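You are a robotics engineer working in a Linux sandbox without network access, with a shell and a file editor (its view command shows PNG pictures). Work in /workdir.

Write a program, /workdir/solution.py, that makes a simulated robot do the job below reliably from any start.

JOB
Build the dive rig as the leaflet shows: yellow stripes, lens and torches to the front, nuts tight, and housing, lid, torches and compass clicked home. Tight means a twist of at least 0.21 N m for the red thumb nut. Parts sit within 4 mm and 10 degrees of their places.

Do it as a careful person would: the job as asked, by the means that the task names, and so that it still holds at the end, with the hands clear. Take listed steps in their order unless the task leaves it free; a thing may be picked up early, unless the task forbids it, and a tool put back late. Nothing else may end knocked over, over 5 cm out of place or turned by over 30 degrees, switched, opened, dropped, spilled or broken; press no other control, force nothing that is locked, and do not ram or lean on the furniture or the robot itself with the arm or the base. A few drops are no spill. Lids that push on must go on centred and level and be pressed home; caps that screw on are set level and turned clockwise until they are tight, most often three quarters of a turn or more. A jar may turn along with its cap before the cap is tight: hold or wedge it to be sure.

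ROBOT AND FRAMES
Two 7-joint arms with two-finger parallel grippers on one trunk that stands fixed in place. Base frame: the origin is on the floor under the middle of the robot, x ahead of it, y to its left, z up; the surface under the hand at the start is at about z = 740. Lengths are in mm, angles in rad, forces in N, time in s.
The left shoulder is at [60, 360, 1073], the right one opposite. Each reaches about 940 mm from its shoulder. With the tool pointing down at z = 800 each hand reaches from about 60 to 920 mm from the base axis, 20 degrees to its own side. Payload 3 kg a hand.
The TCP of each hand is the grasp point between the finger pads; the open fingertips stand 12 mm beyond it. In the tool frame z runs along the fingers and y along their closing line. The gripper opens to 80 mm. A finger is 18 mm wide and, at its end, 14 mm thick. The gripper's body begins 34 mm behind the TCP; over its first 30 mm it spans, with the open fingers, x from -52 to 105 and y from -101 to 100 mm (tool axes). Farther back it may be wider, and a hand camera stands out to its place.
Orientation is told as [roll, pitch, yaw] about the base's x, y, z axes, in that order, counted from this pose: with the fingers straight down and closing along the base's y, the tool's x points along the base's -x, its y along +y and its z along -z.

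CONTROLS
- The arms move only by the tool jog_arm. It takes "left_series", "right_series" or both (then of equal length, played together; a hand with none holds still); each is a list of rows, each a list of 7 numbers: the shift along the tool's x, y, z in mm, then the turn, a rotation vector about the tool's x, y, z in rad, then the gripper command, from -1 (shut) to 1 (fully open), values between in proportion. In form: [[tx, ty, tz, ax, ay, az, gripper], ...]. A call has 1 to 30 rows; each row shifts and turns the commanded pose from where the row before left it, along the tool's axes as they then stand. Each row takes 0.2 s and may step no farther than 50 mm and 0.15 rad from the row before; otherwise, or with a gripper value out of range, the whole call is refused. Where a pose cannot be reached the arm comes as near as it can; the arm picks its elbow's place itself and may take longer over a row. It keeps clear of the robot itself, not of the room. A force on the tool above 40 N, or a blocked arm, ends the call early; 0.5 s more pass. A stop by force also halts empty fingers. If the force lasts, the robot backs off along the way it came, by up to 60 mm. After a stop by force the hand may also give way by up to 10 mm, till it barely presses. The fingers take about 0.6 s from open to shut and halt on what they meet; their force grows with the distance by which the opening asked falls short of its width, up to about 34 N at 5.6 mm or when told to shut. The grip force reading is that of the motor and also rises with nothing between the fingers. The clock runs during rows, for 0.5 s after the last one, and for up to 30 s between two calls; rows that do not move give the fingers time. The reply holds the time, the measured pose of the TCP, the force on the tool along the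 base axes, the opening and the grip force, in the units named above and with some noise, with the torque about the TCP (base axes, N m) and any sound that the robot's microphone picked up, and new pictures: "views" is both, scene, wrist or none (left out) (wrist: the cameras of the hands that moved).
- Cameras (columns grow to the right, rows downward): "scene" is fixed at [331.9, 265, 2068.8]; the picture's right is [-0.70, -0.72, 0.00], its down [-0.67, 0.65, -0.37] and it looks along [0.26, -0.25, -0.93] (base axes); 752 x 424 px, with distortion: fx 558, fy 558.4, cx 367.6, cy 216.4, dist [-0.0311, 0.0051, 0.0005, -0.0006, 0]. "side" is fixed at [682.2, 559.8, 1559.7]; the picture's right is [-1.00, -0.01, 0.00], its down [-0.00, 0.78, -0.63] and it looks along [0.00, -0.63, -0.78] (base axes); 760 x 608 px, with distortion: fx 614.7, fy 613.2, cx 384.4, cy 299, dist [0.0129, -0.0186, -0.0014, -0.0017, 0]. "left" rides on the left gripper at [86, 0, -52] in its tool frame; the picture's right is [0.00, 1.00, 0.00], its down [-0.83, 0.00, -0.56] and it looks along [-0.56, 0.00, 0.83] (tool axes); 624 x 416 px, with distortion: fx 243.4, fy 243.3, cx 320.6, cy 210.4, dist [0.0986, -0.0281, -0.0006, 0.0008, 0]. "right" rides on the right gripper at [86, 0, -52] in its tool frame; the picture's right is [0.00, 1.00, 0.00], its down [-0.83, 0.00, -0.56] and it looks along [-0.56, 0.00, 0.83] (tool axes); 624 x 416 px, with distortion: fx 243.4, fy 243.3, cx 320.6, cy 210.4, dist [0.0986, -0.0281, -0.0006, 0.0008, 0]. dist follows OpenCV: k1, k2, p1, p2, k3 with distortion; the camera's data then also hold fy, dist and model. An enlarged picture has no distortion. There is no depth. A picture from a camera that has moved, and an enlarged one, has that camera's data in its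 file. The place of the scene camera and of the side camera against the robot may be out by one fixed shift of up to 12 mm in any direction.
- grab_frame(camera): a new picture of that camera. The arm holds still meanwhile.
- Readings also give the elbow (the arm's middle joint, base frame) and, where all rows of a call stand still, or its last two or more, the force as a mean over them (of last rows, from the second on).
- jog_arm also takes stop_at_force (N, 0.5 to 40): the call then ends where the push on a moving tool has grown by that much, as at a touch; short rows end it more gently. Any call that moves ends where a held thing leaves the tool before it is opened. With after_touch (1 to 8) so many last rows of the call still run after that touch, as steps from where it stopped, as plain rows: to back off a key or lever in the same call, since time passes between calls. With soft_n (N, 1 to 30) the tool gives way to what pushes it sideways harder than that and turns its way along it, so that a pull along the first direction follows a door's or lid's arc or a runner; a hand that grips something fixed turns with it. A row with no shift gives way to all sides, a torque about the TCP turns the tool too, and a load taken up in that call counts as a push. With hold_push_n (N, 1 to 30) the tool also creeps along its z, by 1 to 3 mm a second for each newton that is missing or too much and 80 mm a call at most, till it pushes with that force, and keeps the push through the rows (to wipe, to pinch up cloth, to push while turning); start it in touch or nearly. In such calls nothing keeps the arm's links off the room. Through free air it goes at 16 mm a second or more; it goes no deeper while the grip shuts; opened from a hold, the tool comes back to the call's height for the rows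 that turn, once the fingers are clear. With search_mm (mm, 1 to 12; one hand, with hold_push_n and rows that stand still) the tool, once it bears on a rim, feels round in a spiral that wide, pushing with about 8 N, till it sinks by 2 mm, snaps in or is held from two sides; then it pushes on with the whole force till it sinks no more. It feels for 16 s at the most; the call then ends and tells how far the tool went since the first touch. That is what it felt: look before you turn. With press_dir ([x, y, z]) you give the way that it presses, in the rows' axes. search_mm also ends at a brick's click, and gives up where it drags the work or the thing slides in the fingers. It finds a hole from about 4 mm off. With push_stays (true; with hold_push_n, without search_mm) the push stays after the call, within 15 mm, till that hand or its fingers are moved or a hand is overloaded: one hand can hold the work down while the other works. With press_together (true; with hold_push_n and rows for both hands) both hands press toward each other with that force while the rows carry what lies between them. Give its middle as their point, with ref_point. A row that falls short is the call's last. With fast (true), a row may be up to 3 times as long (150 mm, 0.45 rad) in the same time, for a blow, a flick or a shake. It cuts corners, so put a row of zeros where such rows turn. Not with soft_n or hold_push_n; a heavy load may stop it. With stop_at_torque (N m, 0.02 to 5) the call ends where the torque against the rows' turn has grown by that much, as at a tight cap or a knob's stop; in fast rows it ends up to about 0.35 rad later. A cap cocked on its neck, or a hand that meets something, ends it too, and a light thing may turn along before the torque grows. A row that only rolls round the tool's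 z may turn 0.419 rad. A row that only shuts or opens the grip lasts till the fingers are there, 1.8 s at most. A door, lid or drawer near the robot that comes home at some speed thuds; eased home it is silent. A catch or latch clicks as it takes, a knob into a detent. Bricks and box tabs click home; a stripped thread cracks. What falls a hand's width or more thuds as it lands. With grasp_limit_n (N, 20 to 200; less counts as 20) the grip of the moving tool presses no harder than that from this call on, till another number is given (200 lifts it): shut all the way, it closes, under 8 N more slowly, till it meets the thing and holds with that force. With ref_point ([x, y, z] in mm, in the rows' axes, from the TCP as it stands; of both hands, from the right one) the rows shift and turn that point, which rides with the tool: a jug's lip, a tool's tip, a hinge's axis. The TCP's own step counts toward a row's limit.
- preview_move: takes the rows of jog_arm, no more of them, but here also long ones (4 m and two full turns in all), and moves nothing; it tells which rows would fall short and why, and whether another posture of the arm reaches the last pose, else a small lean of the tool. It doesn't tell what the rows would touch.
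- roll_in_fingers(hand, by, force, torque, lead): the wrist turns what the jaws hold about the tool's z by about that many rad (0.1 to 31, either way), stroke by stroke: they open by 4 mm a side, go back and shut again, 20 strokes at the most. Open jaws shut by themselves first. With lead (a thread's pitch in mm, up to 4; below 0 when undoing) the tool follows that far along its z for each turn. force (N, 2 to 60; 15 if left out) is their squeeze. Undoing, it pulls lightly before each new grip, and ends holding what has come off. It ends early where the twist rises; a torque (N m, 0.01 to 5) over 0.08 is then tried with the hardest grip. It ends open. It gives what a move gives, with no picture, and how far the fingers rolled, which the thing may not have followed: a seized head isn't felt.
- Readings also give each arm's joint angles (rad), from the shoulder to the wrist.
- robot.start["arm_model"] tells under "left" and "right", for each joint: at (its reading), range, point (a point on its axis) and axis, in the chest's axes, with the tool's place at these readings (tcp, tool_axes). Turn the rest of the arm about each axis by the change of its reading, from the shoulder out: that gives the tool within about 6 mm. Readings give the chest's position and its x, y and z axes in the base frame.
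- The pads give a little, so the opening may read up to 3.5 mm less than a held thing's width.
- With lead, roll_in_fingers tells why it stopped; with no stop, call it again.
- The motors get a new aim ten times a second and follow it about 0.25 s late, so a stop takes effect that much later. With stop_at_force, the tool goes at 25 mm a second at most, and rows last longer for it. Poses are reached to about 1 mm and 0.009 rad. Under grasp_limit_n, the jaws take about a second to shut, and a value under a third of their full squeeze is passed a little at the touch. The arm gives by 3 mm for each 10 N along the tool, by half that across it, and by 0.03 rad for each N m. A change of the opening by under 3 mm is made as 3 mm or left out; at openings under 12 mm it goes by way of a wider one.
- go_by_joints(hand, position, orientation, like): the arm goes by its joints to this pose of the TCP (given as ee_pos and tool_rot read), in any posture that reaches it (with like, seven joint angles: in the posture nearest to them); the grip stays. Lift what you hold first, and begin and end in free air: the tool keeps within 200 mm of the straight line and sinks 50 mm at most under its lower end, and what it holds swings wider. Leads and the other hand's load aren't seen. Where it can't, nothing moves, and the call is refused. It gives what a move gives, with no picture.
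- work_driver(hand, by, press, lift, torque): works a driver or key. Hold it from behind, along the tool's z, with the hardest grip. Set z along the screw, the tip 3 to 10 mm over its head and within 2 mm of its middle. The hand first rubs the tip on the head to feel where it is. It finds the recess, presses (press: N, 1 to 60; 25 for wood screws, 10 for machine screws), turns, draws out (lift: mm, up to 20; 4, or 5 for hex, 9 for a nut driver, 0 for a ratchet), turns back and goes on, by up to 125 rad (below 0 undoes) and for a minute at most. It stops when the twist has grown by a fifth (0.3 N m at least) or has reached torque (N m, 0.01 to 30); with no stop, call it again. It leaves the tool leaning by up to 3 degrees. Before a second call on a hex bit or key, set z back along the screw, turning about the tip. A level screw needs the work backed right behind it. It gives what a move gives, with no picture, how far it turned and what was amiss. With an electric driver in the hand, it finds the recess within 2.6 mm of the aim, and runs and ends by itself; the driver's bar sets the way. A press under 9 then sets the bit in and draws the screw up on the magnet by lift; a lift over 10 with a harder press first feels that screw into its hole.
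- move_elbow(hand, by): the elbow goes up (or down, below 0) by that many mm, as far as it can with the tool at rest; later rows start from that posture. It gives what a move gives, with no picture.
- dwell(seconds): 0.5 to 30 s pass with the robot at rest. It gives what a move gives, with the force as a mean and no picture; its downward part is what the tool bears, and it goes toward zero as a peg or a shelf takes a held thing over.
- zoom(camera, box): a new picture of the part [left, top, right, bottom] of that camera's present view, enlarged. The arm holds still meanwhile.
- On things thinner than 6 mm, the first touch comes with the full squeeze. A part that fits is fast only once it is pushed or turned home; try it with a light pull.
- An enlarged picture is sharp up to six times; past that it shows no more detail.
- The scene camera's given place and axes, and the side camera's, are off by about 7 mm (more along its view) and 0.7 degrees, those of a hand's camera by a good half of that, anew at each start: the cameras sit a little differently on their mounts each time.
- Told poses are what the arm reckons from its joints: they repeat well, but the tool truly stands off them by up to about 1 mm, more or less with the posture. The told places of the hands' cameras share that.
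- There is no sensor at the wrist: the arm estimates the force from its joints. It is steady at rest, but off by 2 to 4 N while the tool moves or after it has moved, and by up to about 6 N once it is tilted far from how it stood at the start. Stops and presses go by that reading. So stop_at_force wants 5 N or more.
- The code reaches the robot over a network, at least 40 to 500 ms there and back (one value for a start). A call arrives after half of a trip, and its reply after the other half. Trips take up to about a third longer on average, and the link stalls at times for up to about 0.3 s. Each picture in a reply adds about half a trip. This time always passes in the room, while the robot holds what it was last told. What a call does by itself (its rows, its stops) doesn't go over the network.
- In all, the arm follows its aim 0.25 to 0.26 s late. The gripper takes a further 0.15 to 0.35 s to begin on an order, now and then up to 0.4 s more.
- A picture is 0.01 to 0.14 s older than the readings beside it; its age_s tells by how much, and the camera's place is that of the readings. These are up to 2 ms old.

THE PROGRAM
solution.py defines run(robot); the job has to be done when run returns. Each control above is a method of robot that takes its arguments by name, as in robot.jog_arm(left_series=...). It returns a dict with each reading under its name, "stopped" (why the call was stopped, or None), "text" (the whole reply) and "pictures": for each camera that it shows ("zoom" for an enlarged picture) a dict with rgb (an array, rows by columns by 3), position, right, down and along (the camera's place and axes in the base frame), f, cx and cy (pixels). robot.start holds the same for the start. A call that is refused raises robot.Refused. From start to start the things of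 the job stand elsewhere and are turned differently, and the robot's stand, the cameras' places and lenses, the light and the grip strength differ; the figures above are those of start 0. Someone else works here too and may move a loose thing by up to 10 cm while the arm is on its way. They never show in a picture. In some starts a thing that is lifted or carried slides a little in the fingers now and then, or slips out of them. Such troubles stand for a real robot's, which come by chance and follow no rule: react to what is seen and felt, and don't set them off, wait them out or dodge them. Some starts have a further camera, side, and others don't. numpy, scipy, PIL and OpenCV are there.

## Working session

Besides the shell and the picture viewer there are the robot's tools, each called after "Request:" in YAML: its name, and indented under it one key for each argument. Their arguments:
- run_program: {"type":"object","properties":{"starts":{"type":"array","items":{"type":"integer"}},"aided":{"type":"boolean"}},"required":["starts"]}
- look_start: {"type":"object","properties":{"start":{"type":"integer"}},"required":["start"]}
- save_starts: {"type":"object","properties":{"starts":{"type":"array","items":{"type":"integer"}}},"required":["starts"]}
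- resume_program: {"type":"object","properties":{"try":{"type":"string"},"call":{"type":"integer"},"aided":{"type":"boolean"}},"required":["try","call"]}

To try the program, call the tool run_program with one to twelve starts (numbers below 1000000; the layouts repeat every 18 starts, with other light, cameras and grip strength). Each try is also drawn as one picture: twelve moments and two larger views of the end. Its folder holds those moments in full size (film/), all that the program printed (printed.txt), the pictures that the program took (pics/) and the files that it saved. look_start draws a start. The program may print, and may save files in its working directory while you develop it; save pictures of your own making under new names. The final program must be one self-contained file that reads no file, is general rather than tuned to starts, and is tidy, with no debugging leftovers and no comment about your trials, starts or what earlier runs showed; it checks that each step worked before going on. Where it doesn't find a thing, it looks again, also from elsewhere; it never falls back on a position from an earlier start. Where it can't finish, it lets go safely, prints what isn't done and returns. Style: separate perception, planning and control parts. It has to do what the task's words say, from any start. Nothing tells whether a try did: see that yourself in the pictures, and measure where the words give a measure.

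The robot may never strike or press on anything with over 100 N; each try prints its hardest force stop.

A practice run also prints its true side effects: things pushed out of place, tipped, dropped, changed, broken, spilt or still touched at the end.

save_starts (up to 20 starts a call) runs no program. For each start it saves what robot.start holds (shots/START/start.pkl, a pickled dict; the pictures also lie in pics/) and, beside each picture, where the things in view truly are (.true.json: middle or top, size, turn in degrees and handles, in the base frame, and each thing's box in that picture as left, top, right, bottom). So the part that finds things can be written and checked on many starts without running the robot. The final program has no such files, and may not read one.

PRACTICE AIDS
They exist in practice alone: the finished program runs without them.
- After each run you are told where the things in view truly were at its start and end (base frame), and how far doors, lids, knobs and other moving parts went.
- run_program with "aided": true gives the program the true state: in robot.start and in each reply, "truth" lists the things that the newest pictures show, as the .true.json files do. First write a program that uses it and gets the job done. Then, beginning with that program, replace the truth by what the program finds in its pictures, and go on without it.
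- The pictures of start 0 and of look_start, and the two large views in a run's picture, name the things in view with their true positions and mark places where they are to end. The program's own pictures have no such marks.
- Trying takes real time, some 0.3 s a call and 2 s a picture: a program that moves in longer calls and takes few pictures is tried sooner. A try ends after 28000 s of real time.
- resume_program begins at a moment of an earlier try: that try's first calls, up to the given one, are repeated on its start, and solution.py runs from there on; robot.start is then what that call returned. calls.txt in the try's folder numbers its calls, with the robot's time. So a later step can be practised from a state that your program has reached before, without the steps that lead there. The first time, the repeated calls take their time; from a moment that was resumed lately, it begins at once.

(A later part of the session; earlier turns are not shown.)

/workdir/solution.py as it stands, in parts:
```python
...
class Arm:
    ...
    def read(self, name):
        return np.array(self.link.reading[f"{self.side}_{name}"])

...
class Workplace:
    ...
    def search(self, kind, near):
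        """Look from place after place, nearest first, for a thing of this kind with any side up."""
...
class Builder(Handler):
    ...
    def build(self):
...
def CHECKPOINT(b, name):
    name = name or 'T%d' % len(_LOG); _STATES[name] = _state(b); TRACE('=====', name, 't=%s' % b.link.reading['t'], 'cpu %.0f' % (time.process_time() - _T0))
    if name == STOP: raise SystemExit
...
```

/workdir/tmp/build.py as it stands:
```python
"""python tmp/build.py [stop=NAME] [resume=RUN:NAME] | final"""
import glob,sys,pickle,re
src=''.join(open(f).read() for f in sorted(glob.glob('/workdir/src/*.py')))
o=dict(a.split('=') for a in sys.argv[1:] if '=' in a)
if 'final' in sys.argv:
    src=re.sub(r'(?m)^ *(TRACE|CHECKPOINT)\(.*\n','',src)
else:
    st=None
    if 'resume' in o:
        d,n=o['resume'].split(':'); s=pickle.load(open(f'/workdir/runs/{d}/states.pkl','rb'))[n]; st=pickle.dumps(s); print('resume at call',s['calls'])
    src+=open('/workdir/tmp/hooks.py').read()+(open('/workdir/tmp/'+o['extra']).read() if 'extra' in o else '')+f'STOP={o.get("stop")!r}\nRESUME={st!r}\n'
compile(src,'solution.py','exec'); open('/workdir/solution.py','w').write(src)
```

```bash
cd /workdir; cat src/00_head.py src/10_geometry.py src/20_shapes.py src/21_parts.py src/22_hand.py src/23_kinds.py
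```

```text
"""Builds the dive rig of the leaflet with a two-armed robot."""

from contextlib import suppress
from dataclasses import dataclass, field, replace
from functools import cached_property, lru_cache
from itertools import product

import cv2
import numpy as np
from numpy import pi
from numpy.linalg import inv, norm
from scipy.ndimage import distance_transform_edt, gaussian_filter1d, grey_dilation
from scipy.spatial.transform import Rotation
# ----------------------------------------------------------------------------
# Geometry: poses are 4 x 4 matrices, lengths are mm
# ----------------------------------------------------------------------------

UP = np.array([0.0, 0.0, 1.0])
TOOL_DOWN = np.diag([-1.0, 1.0, -1.0, 1.0])


def pose(x=0.0, y=0.0, z=0.0, yaw=0.0, pitch=0.0, roll=0.0):
    T = np.eye(4)
    T[:3, :3] = Rotation.from_euler("xyz", [roll, pitch, yaw]).as_matrix()
    T[:3, 3] = x, y, z
    return T


def twist(step):
    """The pose for a shift (first three numbers) and a rotation vector."""
    T = np.eye(4)
    T[:3, :3] = cv2.Rodrigues(np.array(step[3:6], float))[0]
    T[:3, 3] = step[:3]
    return T


def apply(T, points):
    return np.asarray(points, float) @ T[:3, :3].T + T[:3, 3]


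def shifted(T, by):
    out = T.copy()
    out[:3, 3] += by
    return out


def raised(T, by):
    return shifted(T, by * UP)


def placed(T, position):
    out = T.copy()
    out[:3, 3] = position
    return out


def nudged(T, step):
    """T shifted, and turned about its own origin, along the outer axes."""
    return placed(twist(step) @ T, T[:3, 3] + step[:3])


def turn_between(A, B):
    """The rotation vector, in the outer axes, that turns A into B."""
    return Rotation.from_matrix(B[:3, :3] @ A[:3, :3].T).as_rotvec()


def blend(A, B, share):
    return nudged(A, share * np.r_[B[:3, 3] - A[:3, 3], turn_between(A, B)])


def gap_between(A, B):
    return float(norm(A[:3, 3] - B[:3, 3]))


def heading(T):
    return float(np.arctan2(T[1, 0], T[0, 0]))


def lean(T):
    return float(np.arccos(np.clip(T[2, 2], -1, 1)))


def wrap(angle):
    return (angle + pi) % (2 * pi) - pi


def unit(v):
    return v / np.maximum(norm(v, axis=-1, keepdims=True), 1e-9)


def box_distance(points, centre, half):
    """Signed distance from points to an upright box."""
    d = np.abs(points - centre) - half
    return norm(np.maximum(d, 0), axis=-1) + np.minimum(d.max(axis=-1), 0)
# ----------------------------------------------------------------------------
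# Shapes: every thing is a union of profiles swept round a rectangle
# ----------------------------------------------------------------------------

COLOURS = ("any", "clear", "steel", "white", "black", "blue", "yellow", "red",
           "orange", "teal", "beige")
ANY, CLEAR, STEEL, WHITE, BLACK, BLUE, YELLOW, RED, ORANGE, TEAL, BEIGE = range(11)


@dataclass
class Solid:
    """A profile of (radius, height) points, swept round a rectangle's outline.

    The profile runs up the outer wall. With a core of zero the solid is round.
    ends is "caps", "loop" (a tube) or "hole" (a pocket in another solid).
    """
    colour: object
    profile: list
    core: tuple = (0.0, 0.0)
    at: np.ndarray = field(default_factory=pose)
    ends: str = "caps"


def slab(colour, size, z, corner=0.3, bevel=0.0, at=None):
    """A block from height z[0] to z[1] with round corners and bevelled rims."""
    low, high = z
    profile = [(corner, low), (corner, high)]
    if bevel:
        profile = [(corner - bevel, low), (corner, low + bevel),
                   (corner, high - bevel), (corner - bevel, high)]
    return Solid(colour, profile, (size[0] / 2 - corner, size[1] / 2 - corner),
                 pose() if at is None else at)


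def outline(core, radius, steps=8):
    """The corners of a rounded rectangle, and the outward way of each side."""
    corner = max(radius, 0.0)
    half = np.maximum(np.array(core) + radius - corner, 0.0)
    angle = (np.arange(4)[:, None] + np.linspace(0, 1, steps + 1)) * pi / 2
    signs = np.repeat([[1, 1], [-1, 1], [-1, -1], [1, -1]], steps + 1, axis=0)
    angle = angle.ravel()
    points = signs * half + corner * np.c_[np.cos(angle), np.sin(angle)]
    middle = (angle + np.r_[angle[1:], 2 * pi]) / 2
    return points, np.c_[np.cos(middle), np.sin(middle)]


def along_ring(points, spacing):
    """Evenly spaced points on a closed line, with the side each lies on."""
    sides = np.roll(points, -1, axis=0) - points
    ends = np.r_[0, np.cumsum(norm(sides, axis=1))]
    count = max(int(round(ends[-1] / spacing)), 8)
    s = (np.arange(count) + 0.5) * ends[-1] / count
    side = np.clip(np.searchsorted(ends, s) - 1, 0, len(points) - 1)
    return points[side] + unit(sides[side]) * (s - ends[side])[:, None], side


class Shape:
    """Sample points of a thing's edges and surface, and its triangles."""

    def __init__(self, solids, spacing=2.0):
        self.solids = solids
        edges, surface, triangles = [], [], []
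        for number, solid in enumerate(solids):
            self._sweep(number, solid, spacing, edges, surface, triangles)
        (self.edge, self.tangent, self.left, self.right, self.edge_colours,
         self.crease, self.tag) = (np.concatenate(c) for c in zip(*edges))
        self.surface, self.normal, self.colour = (np.concatenate(c) for c in zip(*surface))
        self.triangles, self.facing, self.paint = (np.concatenate(c) for c in zip(*triangles))
        self.low, self.high = self.edge.min(axis=0), self.edge.max(axis=0)
        self.middle = (self.low + self.high) / 2
        self.radius = float(norm(self.edge - self.middle, axis=1).max())
        self.levers = np.array([norm(np.delete(self.edge - self.middle, k, 1), axis=1).max() for k in range(3)])
        self.skin = np.concatenate([self.edge, self.surface])
        self.shell = np.concatenate([self.edge[self.crease], self.surface])
        self._drop_covered_surface()

    @staticmethod
    def _sweep(number, solid, spacing, edges, surface, triangles):
        profile = [tuple(map(float, p)) for p in solid.profile]
        inner = -min(solid.core)
        if solid.ends == "caps":
            profile = [(inner, profile[0][1])] + profile + [(inner, profile[-1][1])]
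        elif solid.ends == "loop":
            profile = profile + profile[:1]
        else:
            profile = [(profile[0][0] + 0.3, profile[0][1])] + profile
        count = len(profile) - 1
        colours = np.broadcast_to(solid.colour, count)
        R = solid.at[:3, :3]
        way = outline(solid.core, 1.0)[1]

        def ring(radius, z):
            flat = outline(solid.core, radius)[0]
            return apply(solid.at, np.c_[flat, np.full(len(flat), z)])

        def add_edges(points, tangent, left, right, pair, crease, index):
            n = len(points)
            edges.append((points, unit(tangent), left, right, np.tile(pair, (n, 1)),
                          np.full(n, crease), np.tile([number, index], (n, 1))))

        rings = [ring(*p) for p in profile]
        steps = np.diff(profile, axis=0)
        flat = unit(np.c_[steps[:, 1], -steps[:, 0]])
        normals = [np.c_[way * n[0], np.full(len(way), n[1])] @ R.T for n in flat]
        for j in range(count):
            a, b, length = rings[j], rings[j + 1], norm(steps[j])
            a2, b2 = np.roll(a, -1, axis=0), np.roll(b, -1, axis=0)
            if solid.ends != "hole":
                faces = np.concatenate([np.stack([a, a2, b2], 1), np.stack([a, b2, b], 1)])
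                keep = norm(np.cross(faces[:, 1] - faces[:, 0], faces[:, 2] - faces[:, 0]), axis=1) > 1e-6
                triangles.append((faces[keep], np.tile(normals[j], (2, 1))[keep],
                                  np.full(keep.sum(), colours[j])))
                rows = max(int(round(length / (1.6 * spacing))), int(length > 1.8))
                for share in (np.arange(rows) + 0.5) / max(rows, 1):
                    points, side = along_ring(ring(*(profile[j] + share * steps[j])), 1.6 * spacing)
                    surface.append((points, normals[j][side], np.full(len(side), colours[j])))
                rows = int(round(length / spacing)) if abs(flat[j, 0]) > 0.3 else 0
                for share in (np.arange(rows) + 0.5) / max(rows, 1):
                    add_edges(a + share * (b - a), b - a, np.roll(normals[j], 1, axis=0),
                              normals[j], [colours[j]] * 2, False, -1)
            if j > 0 or solid.ends == "loop":
                crease = flat[j] @ flat[j - 1] < 0.9 or colours[j] != colours[j - 1]
                points, side = along_ring(a, spacing)
                add_edges(points, (a2 - a)[side], normals[j][side], normals[j - 1][side],
                          [colours[j], colours[j - 1]], crease, j - (solid.ends != "loop"))

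    def _drop_covered_surface(self):
        """Leave out surface points that lie under a stripe or in another solid."""
        keep = np.ones(len(self.surface), bool)
        for solid in self.solids:
            radius, z = np.array(solid.profile, float).T
            if solid.ends == "loop":
                continue
            local = apply(inv(solid.at), self.surface + 0.05 * self.normal)
            out = box_distance(local[:, :2], 0, np.array(solid.core)) - radius.min()
            top = z.max() + (0.5 if solid.ends == "hole" else 0)
            keep &= ~((out < 0) & (local[:, 2] > z.min()) & (local[:, 2] < top))
        self.surface, self.normal, self.colour = self.surface[keep], self.normal[keep], self.colour[keep]


class Wire:
    """Straight edges, each a (start, end, colour to its right), seen from one side."""

    def __init__(self, lines, facing):
        counts = [max(int(norm(b - a) / 0.8), 4) for a, b, _ in lines]
        self.edge = np.concatenate([np.linspace(a, b, n) for (a, b, _), n in zip(lines, counts)])
        self.tangent = np.repeat([unit(b - a) for a, b, _ in lines], counts, axis=0)
        self.edge_colours = np.repeat([(ANY, colour) for _, _, colour in lines], counts, axis=0)
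        self.left = self.right = np.tile(facing, (len(self.edge), 1))
        self.crease = np.ones(len(self.edge), bool)
        self.surface = self.normal = self.facing = np.zeros((0, 3))
        self.triangles, self.paint = np.zeros((0, 3, 3)), np.zeros(0, int)
        self.colour, self.middle, self.radius = np.zeros(0, int), np.zeros(3), 0.0


# The things of the job. Each stands on z = 0, its length along x, its front to -y.

TABLE = 740.0
TRAY_FLOOR = 4.0
POST, PIN, SOCKET = 92.0, 46.0, 134.0
FORWARD = pose(roll=pi / 2)


def both(x):
    return pose(-x), pose(x)


def tube(colour, outer, inner, height, bevel):
    return Solid(colour, [(outer - bevel, 0), (outer, bevel), (outer, height - bevel),
                          (outer - bevel, height), (inner, height), (inner, 0)], ends="loop")


def hole(radius, top, bottom, at=pose(), core=(0.0, 0.0)):
    return Solid(ANY, [(radius + 0.8, top), (radius, top - 0.8), (radius, bottom)], core, at, "hole")


def tray(length, depth):
    return Solid(BEIGE, [(7, 0), (7, 10), (4.5, 10), (4.5, TRAY_FLOOR)], (length / 2 - 7, depth / 2 - 7))


SOLIDS = {
    "base": [
        slab(BLUE, (240, 76), (0.5, 12), 14.5, 0.6),
        slab(YELLOW, (200, 6), (11.9, 12.2), 2, at=pose(y=-33)),
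        Solid(BLACK, [(5, 12), (5, 19), (4, 20), (2, 20), (0.8, 18.5), (0.8, 12)], (38, 19),
              pose(y=4), "loop"),
        *[Solid(STEEL, [(5, 12), (5, 115.5), (4, 116.5), (4, 130), (3, 131.2)], at=T) for T in both(POST)]],
    "housing": [
        Solid(CLEAR, [(5, 0), (5, 37.4), (4.4, 38), (1.5, 38), (0.6, 37.2), (0.6, 4)], (33, 14), ends="loop"),
        *[slab(BLACK, (8.8, 9.2), (10.3, 35.8), at=T @ pose(y=-23.6)) for T in both(22.5)],
        slab(BLACK, (36.2, 9.2), (10.3, 12.7), at=pose(y=-23.6)),
        *[slab(BLACK, (1, 12), (22, 37), 0.2, at=T) for T in both(37.6)]],
    "camera": [
        slab(WHITE, (64, 26), (0, 44), 5.3, 1.2),
        slab(RED, (10, 8), (43.9, 44.3), 3.4, at=pose(20)),
        slab(BLACK, (25.8, 25.8), (12.9, 13.3), 4, at=pose(z=24) @ FORWARD),
        slab(BLACK, (52, 31), (-13.2, -12.9), at=pose(z=22.5) @ FORWARD)],
    "lid": [slab(TEAL, (76, 38), (0, 16), 5.4, 1.2), hole(0.6, 0, -12, pose(roll=pi), (33, 14))],
    "filter": [slab(ORANGE, (44, 40), (-2, 2), 4, at=pose(z=20) @ FORWARD)],
    "weight": [tube(STEEL, 23, 5.7, 12, 1)],
    "grip": [tube(BLACK, 14.8, 5.9, 84, 1.0)],
    "bar": [
        slab(BLUE, (296, 35.8), (0, 8), 5, 0.7),
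        slab(YELLOW, (280, 3.6), (7.9, 8.2), 1, at=pose(y=-15.2)),
        slab(YELLOW, (280, 4.2), (17.8, 18.1), 1, at=pose(z=4) @ FORWARD),
        *[Solid(STEEL, [(4, 8), (4, 33.5), (2.5, 35)], at=T) for T in both(PIN)],
        *[hole(5.8, 8, 0, T) for T in both(POST)],
        *[hole(1, 8, 0, T, (4.7, 4.7)) for T in both(SOCKET)],
        hole(12, 8, 3)],
    "nut": [Solid(RED, [(9.6, 0), (9.6, 3), (14.9, 5), (14.9, 14.8), (13.9, 16), (4.2, 16), (4.2, 0)],
                  ends="loop")],
    "compass": [
        Solid([BLACK] * 6 + [WHITE], [(10.5, 0), (10.5, 5), (14.9, 5), (14.9, 18), (13.9, 19), (12, 19)]),
        slab(RED, (2.4, 10), (18.9, 19.2), at=pose(y=5)),
        slab(BLACK, (2.4, 10), (18.9, 19.2), at=pose(y=-5))],
    "float": [tube(YELLOW, 17.9, 4.7, 44, 3)],
    "torch": [
        Solid([BLACK] * 5 + [RED, BLACK, BLACK, BLACK, STEEL, ANY],
              [(12.8, -28), (14.9, -26), (14.9, 9), (17.9, 14), (17.9, 17), (17.9, 22), (17.9, 27),
               (16.9, 28), (15, 28), (5, 28)], at=pose(z=44) @ FORWARD),
        Solid(BLACK, [(10.8, 8), (10.8, 12), (6.8, 15), (6.8, 30)]),
        slab(STEEL, (10, 10), (0, 8))],
    "first tray": [
        tray(228, 288),
        slab(WHITE, (62, 22), (4, 16), 2, at=pose(62, -87)),
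        *[Solid(WHITE, [(3.5, 4), (3.5, 20), (2, 21.5)], at=pose(x, 105)) for x in (-56, 0)]],
    "second tray": [
        tray(228, 298),
        slab(WHITE, (116, 36), (4, 16), 3, at=pose(-38, 97)),
        *[slab(WHITE, (52, 10), (4, 14), at=pose(72, y)) for y in (71, -69)]],
    "leaflet": [slab(WHITE, (421, 3), (0, 297), at=pose(roll=-0.5))],
}


# The hand, in the tool frame.

CAMERA_MOUNT = pose(86.4, 0, -52, yaw=pi / 2, roll=-0.5975)

# Edges of the pad and of the link of one finger, with y from the pad's face.
FINGER_EDGES = np.array([
    [[8.64, 1.57, 10.30], [8.74, 8.37, 10.36]], [[9.49, 9.35, 8.54], [9.60, 9.35, -4.76]],
    [[7.85, 7.93, -5.84], [-6.15, 7.91, -5.87]], [[-7.88, 7.42, -5.49], [-7.77, 0.93, -5.37]],
    [[-8.24, 0.17, -4.47], [-8.46, 0.16, 0.18]], [[9.74, 16.33, -7.01], [11.12, 27.14, -25.54]],
    [[9.84, 8.91, -7.50], [10.80, 16.09, -19.86]], [[-8.28, 8.72, -7.16], [-9.02, 14.29, -16.92]]])
PAD_EDGES = 5


def finger_wire(opening):
    lines = []
    for number, (a, b) in enumerate(FINGER_EDGES + [0, opening / 2, 0]):
        colour = BLACK if number < PAD_EDGES else ANY
        lines += [(a, b, colour), (b * [1, -1, 1], a * [1, -1, 1], colour)]
    return Wire(lines, [1.0, 0.0, -1.0])


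def finger_solids(opening):
    """Pad, link and carrier of both fingers."""
    solids = []
    for side in (pose(), pose(yaw=pi)):
        face = side @ pose(y=opening / 2)
        solids += [slab(ANY, (18.4, 14.6), (-4.8, 12), at=face @ pose(y=7.1)),
                   slab(ANY, (19, 8), (-26, 1), at=face @ pose(y=11.7, z=-3.5, roll=0.535)),
                   slab(ANY, (20, 16), (-36, -21), at=face @ pose(y=23))]
    return solids


@lru_cache(maxsize=None)
def finger_shape(opening):
    return Shape(finger_solids(opening), spacing=20)


# Palm, its thick middle, plug, camera, the camera's bracket, flange and wrist.
HAND_SOLIDS = [
    slab(ANY, (40, 203), (-100, -34), 8), slab(ANY, (64, 130), (-110, -62), 25),
    slab(ANY, (34, 38), (-82, -42), at=pose(-35)), slab(ANY, (35, 28), (-72, -34), at=pose(87.5)),
    slab(ANY, (70, 28), (-110, -58), at=pose(50)), slab(ANY, (96, 96), (-170, -110), 48),
    slab(ANY, (120, 120), (-280, -170), 60)]
SOLIDS["giving hand"] = HAND_SOLIDS + finger_solids(44)


@lru_cache(maxsize=None)
def hand_points():
    return np.concatenate([Shape(HAND_SOLIDS[:5], 3.2).shell, Shape(HAND_SOLIDS[5:], 5.0).shell])


@lru_cache(maxsize=None)
def finger_points(opening):
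    return Shape(finger_solids(opening), 2.0).shell


@lru_cache(maxsize=None)
def hand_corners():
    """The points of the hand that stand out farthest ahead and sideways, each with a fourth number 1."""
    points = np.concatenate([hand_points(), finger_points(12)])
    ways = [[np.cos(a), np.sin(a), z] for a in np.arange(16) * pi / 8 for z in (-0.5, 0, 0.5, 1, 2, 4)]
    corners = points[np.unique((points @ np.transpose(ways)).argmax(axis=0))]
    return np.c_[corners, np.ones(len(corners))]


def distance_to(solids, points):
    """The least distance from points to solids of upright walls."""
    least = np.inf
    for solid in solids:
        radius, z = np.array(solid.profile, float).T
        local = apply(inv(solid.at), points)
        out = box_distance(local[:, :2], 0, np.array(solid.core)) - radius.max()
        least = min(least, box_distance(np.c_[out, local[:, 2]], [-1e3, z.mean()], [1e3, np.ptp(z) / 2]).min())
    return least


@dataclass(eq=False)
class Kind:
    """A kind of thing: how many there are, and what it is known by.

    turns is the number of headings at which it looks the same (0: it is round);
    foot is its height over the tray's floor where a holder carries it; a thing
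    that flips looks the same upside down.
    """
    name: str
    count: int
    key: int
    turns: int = 1
    foot: float = 0.0
    flips: bool = False

    @cached_property
    def shape(self):
        return Shape(SOLIDS[self.name], 2.0 if self.count else 4.0)

    @cached_property
    def headings(self):
        """The turns about its upright axis that leave it the same."""
        count = self.turns or 24
        return np.array([pose(yaw=2 * pi * k / count) for k in range(count)])

    @cached_property
    def symmetries(self):
        """All the turns that leave it the same."""
        flip = pose(z=self.shape.high[2], pitch=pi)
        return np.concatenate([self.headings, flip @ self.headings]) if self.flips else self.headings

    def is_at(self, T, goal, gap, angle):
        """Whether a thing at pose T is within this gap and angle of a goal."""
        return any(gap_between(T @ S, goal) < gap
                   and (norm(turn_between(T @ S, goal)) if self.turns else lean(inv(goal) @ T @ S)) < angle
                   for S in self.symmetries)


KINDS = {kind.name: kind for kind in (
    Kind("first tray", 0, BEIGE), Kind("second tray", 0, BEIGE), Kind("leaflet", 0, WHITE),
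    Kind("giving hand", 0, ANY),
    Kind("base", 1, BLUE), Kind("bar", 1, BLUE, foot=7), Kind("float", 2, YELLOW, 0, flips=True),
    Kind("nut", 2, RED, 0), Kind("lid", 1, TEAL, 2), Kind("filter", 1, ORANGE, 2, foot=2, flips=True),
    Kind("torch", 2, RED, foot=4), Kind("camera", 1, RED), Kind("grip", 2, BLACK, 0, flips=True),
    Kind("compass", 1, BLACK), Kind("housing", 1, BLACK), Kind("weight", 2, STEEL, 0, flips=True))}
```

```bash
cd /workdir; cat src/33_scene.py src/42_steps.py
```

```text
# ----------------------------------------------------------------------------
# Perception: the scene
# ----------------------------------------------------------------------------


@dataclass(eq=False)
class Thing:
    kind: Kind
    pose: np.ndarray
    mounted: bool = False
    failed: list = field(default_factory=list)

    @property
    def body(self):
        return self.kind.shape, self.pose

    @property
    def middle(self):
        return apply(self.pose, self.kind.shape.middle)


@dataclass(eq=False)
class Suspect:
    """Something unaccounted for that shows a colour round a pixel and rests lower than top."""
    view: View
    pixel: np.ndarray
    colour: int
    top: float
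    middle: np.ndarray = None


class Scene:
    """What is known of the things on the table, where the lost ones were last, and any hand in the way."""

    def __init__(self):
        self.fixtures, self.things, self.lost, self.hands = [], [], [], []

    def named(self, name, mounted=False):
        return [t for t in self.things if t.kind.name == name and t.mounted == mounted]

    def missing(self, kind):
        return kind.count - sum(t.kind is kind for t in self.things)

    def lose(self, thing):
        if thing in self.things:
            self.things.remove(thing)
            self.lost.append(thing)

    def bodies(self, but=()):
        return [t.body for t in self.things + self.hands if t not in but]

    @property
    def bench(self):
        """The place, in front of the trays, at which the rig is built facing the robot."""
        return pose(self.fixtures[0].pose[0, 3] - 250, 0, TABLE, -pi / 2)

    @property
    def table(self):
        """The least and the greatest x and y of the table top. A wall stands along the least y."""
        middle = (self.fixtures[0].pose[:2, 3] + self.fixtures[1].pose[:2, 3]) / 2
        return middle + [-425, -685], middle + [370, 615]

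    def floor(self, point):
        for tray in self.fixtures[:2]:
            if (np.abs(apply(inv(tray.pose), point)[:2]) < tray.kind.shape.high[:2]).all():
                return TABLE + TRAY_FLOOR
        return TABLE

    def on_table(self, point):
        """Whether a point is on the table in front of the leaflet."""
        sheet, (low, high) = self.fixtures[2], self.table
        x, y, _ = apply(inv(sheet.pose), point)
        return y < (-8 if abs(x) < sheet.kind.shape.high[0] else 120) and all(low - 20 < point[:2]) and point[1] < high[1]

    def find_fixtures(self, views):
        """Find the two trays, which face the robot, and the leaflet behind them."""
        trays = []
        for kind, side in ((KINDS["first tray"], 1), (KINDS["second tray"], -1)):
            template = TrayTemplate(kind.shape)
            found = [(*template.best_place(view, pixels, TABLE, (-pi / 2 - 0.1, -pi / 2 + 0.1)), view)
                     for view in views for pixels in patches(view, BEIGE, view.covered([]), 3000)
                     if side * view.on_plane(pixels, TABLE)[:, 1].mean() > 0]
            (x, y, yaw), score, view = max(found, key=lambda f: f[1], default=((0, 0, 0), 0, None))
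            if score < 0.35:
                return False
            result = fit_pose([view], [(kind.shape, pose(x, y, TABLE, yaw))], [1, 1, 0, 0, 0, 0.006])
            TRACE(kind.name, score, result)
            trays.append(Thing(kind, result.pose))
        x, y, _ = (trays[0].pose[:3, 3] + trays[1].pose[:3, 3]) / 2
        sheet = Thing(KINDS["leaflet"], pose(x + 180, y - 54, TABLE, -pi / 2))
        result = fit_pose(views, [sheet.body], [5, 3, 0, 0, 0, 0.01])
        TRACE("leaflet", result)
        if result.edges > 0.5:
            sheet.pose = result.pose
        self.fixtures = trays + [sheet]
        return True

    def guesses(self, view, kind, taken):
        """Poses at which a thing of this kind may stand, going by one picture."""
        if kind.key == STEEL:
            for x, y, _ in ring_centres(view, (22.5, 5.7), TABLE + 13.5, taken):
                yield pose(x, y, TABLE)
            return
        template = (OutlineTemplate if kind.name == "camera" else Template)(kind.shape, pose(), kind.key)
        z = TABLE + TRAY_FLOOR + kind.foot
        for pixels in patches(view, kind.key, taken, 12):
            spots = view.on_plane(pixels, z + template.anchors[:, 2].mean())
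            size = norm(spots - spots.mean(axis=0), axis=1).max()
            wanted = norm(template.anchors - template.anchors.mean(axis=0), axis=1).max()
            if not 0.3 * wanted < size < 2 * wanted + 45 or not self.on_table(spots.mean(axis=0)):
                continue
            yaws = (0, 2 * pi / kind.turns if kind.turns else 0)
            (x, y, yaw), score = template.best_place(view, pixels, z, yaws)
            if score > 0.5:
                yield pose(x, y, z, yaw)
                if kind.key == BLUE:
                    yield pose(x, y, z, yaw + pi)

    def refit(self, views, kind, guess, but=(), loose=1.0):
        """The pose of a thing that rests about as guessed."""
        yaw = loose * 2.5 / kind.shape.radius if kind.turns or lean(guess) > 0.1 else 0
        if kind.name == "bar":
            sigma = [2.5 * loose, 2.5 * loose, 4, 0.1, 0.03, yaw]
            return best_of(fit_pose(views, [(kind.shape, guess @ pose(roll=roll))], sigma, self.bodies(but))
                           for roll in (0, 0.22, -0.22))
        return fit_pose(views, [(kind.shape, guess)], [2 * loose, 2 * loose, 0.3, 0, 0, yaw], self.bodies(but),
                        frame=pose(*apply(guess, kind.shape.middle)))

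    def settled(self, view, kind, guess):
        """A guess, set down on what carries it and fitted to the picture."""
        ray = apply(guess, kind.shape.middle) - view.pose[:3, 3]
        for _ in range(2):
            guess = shifted(guess, ray * (self.floor(guess[:3, 3]) + kind.foot - guess[2, 3]) / ray[2])
        return self.refit([view], kind, guess)

    def overlaps(self, kind, T):
        """Whether a thing at this pose would be where another one is known to be."""
        middle = apply(T, kind.shape.middle)
        return any(norm(apply(t.pose, t.kind.shape.surface) - middle, axis=1).min() < 10
                   or norm(t.middle - middle) < 18 for t in self.things)

    def find(self, views, kinds):
        """Add the things of these kinds that the pictures show standing upright."""
        for kind in kinds:
            if not self.missing(kind):
                continue
            fits = [self.settled(view, kind, guess) for view in views
                    for guess in self.guesses(view, kind, view.covered(self.bodies()))]
            for result in sorted(fits, key=lambda f: -f.score * f.in_picture):
                good = (result.sure and result.in_picture > 0.5
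                        and self.on_table(result.pose[:3, 3]) and not self.overlaps(kind, result.pose))
                if good and self.missing(kind):
                    TRACE("found", kind.name, result)
                    self.things.append(Thing(kind, result.pose))

    def top_along(self, view, pixel):
        """The greatest height at which a thing seen at this pixel can rest on what is known."""
        eye = view.pose[:3, 3]
        ray = unit(view.on_plane(pixel[None], TABLE)[0] - eye)
        points = np.concatenate([[[0, 0, TABLE]]] + [apply(T, shape.shell) for shape, T in self.bodies()])
        return points[norm(np.cross(points - eye, ray), axis=1) < 25, 2].max(initial=TABLE + 15) + 3

    def marks(self, view, kind):
        """Pixels, each with a colour of this kind of thing, that no known thing accounts for."""
        if kind.key == STEEL:
            for z in TABLE + np.array([13.5, 26, 45, 66]):
                for centre in ring_centres(view, (22.5, 5.7), z, view.covered([t.body for t in self.things if t.kind is kind])):
                    yield view.project(centre), STEEL
            return
        for colour in {kind.key, BLACK} & set(kind.shape.colour) if kind.key != BLUE else [BLUE]:
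            for pixels in patches(view, colour, view.covered(self.bodies(), colour, 3), 25):
                spots = view.on_plane(pixels, TABLE + 20)
                if kind.shape.radius / 15 < norm(spots - spots.mean(axis=0), axis=1).max() < 2 * kind.shape.radius + 25:
                    yield pixels.mean(axis=0), colour

    def suspects(self, view, kind, last):
        """What in a picture could be a thing of this kind, last seen at this point, likeliest first."""
        tumbler, found = Tumbler(kind, [view], self.bodies()), []
        for pixel, colour in [*self.marks(view, kind), (view.project(last), ANY)]:
            suspect = Suspect(view, pixel, colour, self.top_along(view, pixel))
            if view.inside(pixel) and self.on_table(view.on_plane(pixel[None], TABLE + 15)[0]):
                result = tumbler.best_lie(suspect)
                TRACE("suspect", kind.name, COLOURS[colour], view.on_plane(pixel[None], TABLE + 15)[0].round(), result)
                if result and result.score > 0.35:
                    suspect.middle = apply(result.pose, kind.shape.middle)
                    found.append((result.evidence, suspect))
        return [suspect for _, suspect in sorted(found, key=lambda pair: -pair[0])]

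    def find_fallen(self, views, kind, suspect):
        """Add a thing if these further pictures of a suspect show one. Tells whether they do."""
        result = Tumbler(kind, [suspect.view] + views, self.bodies()).best_lie(suspect, thorough=True)
        TRACE("fallen", kind.name, result)
        if not result or not result.sure:
            return False
        T = result.pose
        if kind.flips and T[2, 2] < 0:
            T = T @ kind.symmetries[-1]
        if not kind.turns:
            T = T @ pose(yaw=np.arctan2(T[2, 1], T[2, 0]))
        lowest = min(apply(T, kind.shape.edge), key=lambda point: point[2])
        gap = lowest[2] - self.floor(lowest)
        thing = Thing(kind, raised(T, -gap) if -3 < gap < 1.5 else T)
        if any(t.kind is kind and norm(t.middle - thing.middle) < 10 for t in self.things):
            return False
        self.things.append(thing)
        return True

    def confirm(self, views, thing):
        """Bring a loose thing's pose up to date, or note its loss. Tells whether it was seen."""
        result = self.refit(views, thing.kind, thing.pose, but=[thing])
        if result.score < 0.5:
            result = best_of([result, self.refit(views, thing.kind, thing.pose, but=[thing], loose=3.0)])
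        TRACE("confirm", thing.kind.name, result)
        if result.sure or result.holds and gap_between(result.pose, thing.pose) < 2.5:
            thing.pose = result.pose
            return True
        if result.count > 60 and result.in_picture > 0.6:
            self.lose(thing)
        return False

    def confirm_round(self, views, thing):
        """Confirm a thing and what is next to it. Tells whether the thing was seen."""
        near = [t for t in self.things if t is not thing and not t.mounted and norm(t.middle - thing.middle) < 140]
        for tray in self.fixtures[:2]:
            if norm(tray.middle - thing.middle) < 200:
                result = fit_pose(views, [tray.body], [1, 1, 0, 0, 0, 0.006], self.bodies())
                TRACE("confirm tray", result)
                tray.pose = result.pose if result.holds else tray.pose
        seen = self.confirm(views, thing)
        for other in near:
            self.confirm(views, other)
        self.find(views, {t.kind for t in near + [thing] if t not in self.things and lean(t.pose) < 0.01})
        return seen

    def move_rig(self, motion):
        for thing in self.things:
            if thing.mounted:
                thing.pose = motion @ thing.pose

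    def find_rig(self, view):
        """Find the rig after it has been moved. Tells whether that worked."""
        plate = (self.named("bar", True) or self.named("base", True))[0]
        template, z, yaw = Template(plate.kind.shape, pose(), BLUE), plate.pose[2, 3], heading(plate.pose)
        loose = view.covered([t.body for t in self.things if not t.mounted])
        places = [template.best_place(view, pixels, z, (yaw - 0.8, yaw + 0.8)) for pixels in patches(view, BLUE, loose, 300)]
        for (x, y, yaw), _ in sorted(places, key=lambda pair: -pair[1])[:3]:
            motion = pose(x, y, z, yaw) @ inv(plate.pose)
            self.move_rig(motion)
            if self.follow_rig([view], 3):
                return True
            self.move_rig(inv(motion))
        return False

    def follow_rig(self, views, loose=1.0):
        """Bring the pose of the rig, with all that is on it, up to date."""
        plates = self.named("base", True) + self.named("bar", True)
        motion = np.eye(4)
        for scale in sorted({loose, 1.0}, reverse=True):
            others = [(t.kind.shape, motion @ t.pose if t.mounted else t.pose) for t in self.things if t not in plates]
            result = fit_pose(views, [(t.kind.shape, motion @ t.pose) for t in plates],
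                              [2 * scale, 2 * scale, 1.2, 0, 0, 0.015 * scale], others)
            motion = result.pose @ inv(plates[0].pose)
            TRACE("rig", result)
        if result.holds:
            self.move_rig(motion)
        return result.holds

    def follow_carrier(self, views, thing):
        """Take up the play that a part has in its seat on the rig."""
        result = fit_pose(views, [thing.body], [0.6, 0.6, 0.3, 0, 0, 0.6 / thing.kind.shape.radius],
                          self.bodies(but=[thing]))
        TRACE("carrier", thing.kind.name, result)
        if result.holds:
            thing.pose = result.pose

    def follow_nut(self, views, nut):
        """Bring the place of a nut on its post up to date."""
        result = fit_pose(views, [nut.body], [2, 2, 0.8, 0, 0, 0], self.bodies(but=[nut]))
        TRACE("nut", len(views), result)
        if result.holds:
            nut.pose = result.pose

    def follow_held(self, views, thing, tool):
        """Bring the pose of a thing in the fingers up to date; the pads keep it centred and square."""
        roll = 0.04 if thing.kind.name == "compass" else 0.008
        others = self.bodies(but=[thing])

        def attempt(loose, swing=0.0):
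            sigma = [1.5 * loose, 0.3, 1.5 * loose, 0.008 * loose, 0.04 * loose, roll]
            guess = tool @ pose(pitch=swing) @ inv(tool) @ thing.pose
            return fit_pose(views, [(thing.kind.shape, guess)], sigma, others, frame=tool)

        result = attempt(1)
        if result.score < 0.58:
            result = best_of([result, attempt(3), attempt(5)])
        if not result.holds:
            result = best_of(attempt(4, swing) for swing in (-0.3, 0.3, -0.6, 0.6))
        TRACE("held", thing.kind.name, result)
        if result.holds:
            thing.pose = result.pose
        return result.holds

    def over_seat(self, views, thing, seat, entry):
        """The pose of a part that was let go over its seat, if it is seen there or above it."""
        others = self.bodies(but=[thing])

        def attempt(height, loose):
            turn = 0.04 if thing.kind.turns else 0
            sigma = loose * np.array([1, 1, 2.5, 0.03, 0.03, turn])
            return fit_pose(views, [(thing.kind.shape, raised(seat, height))], sigma, others)

        result = attempt(0, 1)
        TRACE("seated", thing.kind.name, result)
        if not result.sure:
            result = best_of([result, *(attempt(height, 2) for height in np.arange(0, entry + 8, 8))])
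            TRACE("above", thing.kind.name, result)
        return result.pose if result.holds else None


# ----------------------------------------------------------------------------
# Planning: the steps of the leaflet
# ----------------------------------------------------------------------------

@dataclass(eq=False)
class Step:
    """A part's seat in the frame of the part that carries it.

    entry is the height over the seat at which the two first meet; slide is how
    far the part may slide down by itself where the hand cannot follow; thread is
    how far it has to be screwed down; most_tilt is how far the tool may lean.
    """
    part: str
    carrier: str
    seat: np.ndarray
    entry: float
    slide: float = 0.0
    clicks: bool = False
    thread: float = 0.0
    hides_rig: bool = False
    most_tilt: float = 0.63

    def goals(self, seat):
        poses = seat @ KINDS[self.part].headings
        return Goals(poses, poses, self.slide, self.most_tilt)


STEPS = [
    Step("housing", "base", pose(y=4, z=12), 8, clicks=True),
    Step("camera", "housing", pose(z=4), 34, slide=16),
    Step("lid", "housing", pose(z=38), 10, clicks=True),
    Step("filter", "housing", pose(y=-23.5, z=13), 23, slide=19, most_tilt=0.9),
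    *[Step("weight", "base", T @ pose(z=12), 119, slide=90) for T in both(POST)],
    *[Step("grip", "base", T @ pose(z=24), 107, slide=8) for T in both(POST)],
    Step("bar", "base", pose(z=108), 23, hides_rig=True),
    *[Step("nut", "base", T @ pose(z=116), 15, thread=7.5, most_tilt=0.05) for T in both(POST)],
    Step("compass", "bar", pose(z=3), 5, clicks=True),
    *[Step("float", "bar", T @ pose(z=8), 27) for T in both(PIN)],
    *[Step("torch", "bar", T, 8, clicks=True) for T in both(SOCKET)],
]
```

```bash
cd /workdir; python - <<'E'
s=open('tmp/build.py').read()
s=s.replace("src=''.join(open(f).read() for f in sorted(glob.glob('/workdir/src/*.py')))","src='\\n\\n\\n'.join(open(f).read().strip('\\n') for f in sorted(glob.glob('/workdir/src/*.py')))+'\\n'")
open('tmp/build.py','w').write(s)
E
cat > tmp/lint.py <<'E'
import ast,re,collections
src=open('/workdir/solution.py').read(); tree=ast.parse(src)
words=collections.Counter(re.findall(r'[A-Za-z_]\w*',re.sub(r'(?s)""".*?"""','',src)))
for n in ast.walk(tree):
    if isinstance(n,(ast.FunctionDef,ast.ClassDef)) and words[n.name]<2 and not n.name.startswith('__'): print('unused def',n.name,n.lineno)
    if isinstance(n,ast.alias) and words[(n.asname or n.name).split('.')[0]]<2: print('unused import',n.name)
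    if isinstance(n,ast.FunctionDef):
        st={x.id for x in ast.walk(n) if isinstance(x,ast.Name) and isinstance(x.ctx,ast.Store)}|{a.arg for a in n.args.args}
        ld={x.id for x in ast.walk(n) if isinstance(x,ast.Name) and isinstance(x.ctx,ast.Load)}
        for v in st-ld-{'_','self'}: print('unused var',n.name,v,n.lineno)
for n in tree.body:
    if isinstance(n,ast.Assign):
        for x in ast.walk(n):
            if isinstance(x,ast.Name) and isinstance(x.ctx,ast.Store) and words[x.id]<2: print('unused global',x.id)
stores={x.attr for x in ast.walk(tree) if isinstance(x,ast.Attribute) and isinstance(x.ctx,ast.Store)}
for c in ast.walk(tree):
    if isinstance(c,ast.ClassDef):
        for b in c.body:
            if isinstance(b,ast.AnnAssign): stores.add(b.target.id)
            if isinstance(b,ast.Assign): stores|={x.id for x in ast.walk(b) if isinstance(x,ast.Name) and isinstance(x.ctx,ast.Store)}
loads={x.attr for x in ast.walk(tree) if isinstance(x,ast.Attribute) and isinstance(x.ctx,ast.Load)}
print('attrs never read',stores-loads)
L=src.split('\n')
print('long',[(i+1,len(l)) for i,l in enumerate(L) if len(l)>120]); print('lines',len(L), 'trail',[i+1 for i,l in enumerate(L) if l!=l.rstrip()])
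print('3blank',[i for i in range(len(L)-2) if not(L[i] or L[i+1] or L[i+2])])
print([ (i+1,l) for i,l in enumerate(L) if re.search(r'TRACE|CHECKPOINT|open\(|pickle|truth|print\(',l)])
E
python tmp/build.py final; python tmp/lint.py; grep -n "^# [A-Z]" solution.py
```

```text
attrs never read {'index', 'rim', 'tag'}
long [(1042, 122), (1127, 122), (1218, 128), (1292, 125), (1819, 125)]
lines 2694 trail []
3blank []
[(2652, '                print(f"Trying again: {trouble}.")'), (2689, '        print(f"Stopping: {trouble}.")'), (2693, '    print(f"Not done: {\', \'.join(missing)}." if missing else "The rig is built.")')]
17:# Geometry: poses are 4 x 4 matrices, lengths are mm
100:# Shapes: every thing is a union of profiles swept round a rectangle
254:# The things of the job. Each stands on z = 0, its length along x, its front to -y.
333:# The hand, in the tool frame.
337:# Edges of the pad and of the link of one finger, with y from the pad's face.
370:# Palm, its thick middle, plug, camera, the camera's bracket, flange and wrist.
457:# Perception: pictures
460:# Hue (degrees), its tolerance, and the least saturation of the coloured parts.
678:# Perception: fitting shapes to pictures
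820:# Perception: finding things
1056:# Perception: the scene
1362:# Planning: what an arm reaches, and what the hand would touch
1531:# Planning: grasps
1540:# Where the pads may hold a thing: its width there, the closing lines (along the thing's y,
1577:# The sides on which a thing can stand, upright first, each with the lean from
1649:# Planning: bringing a thing from one place to another
1899:# Planning: the steps of the leaflet
1941:# Control: one arm
2140:# Control: moving about and looking
2276:# Control: taking things and setting them down
2422:# Control: putting the parts on the rig
```

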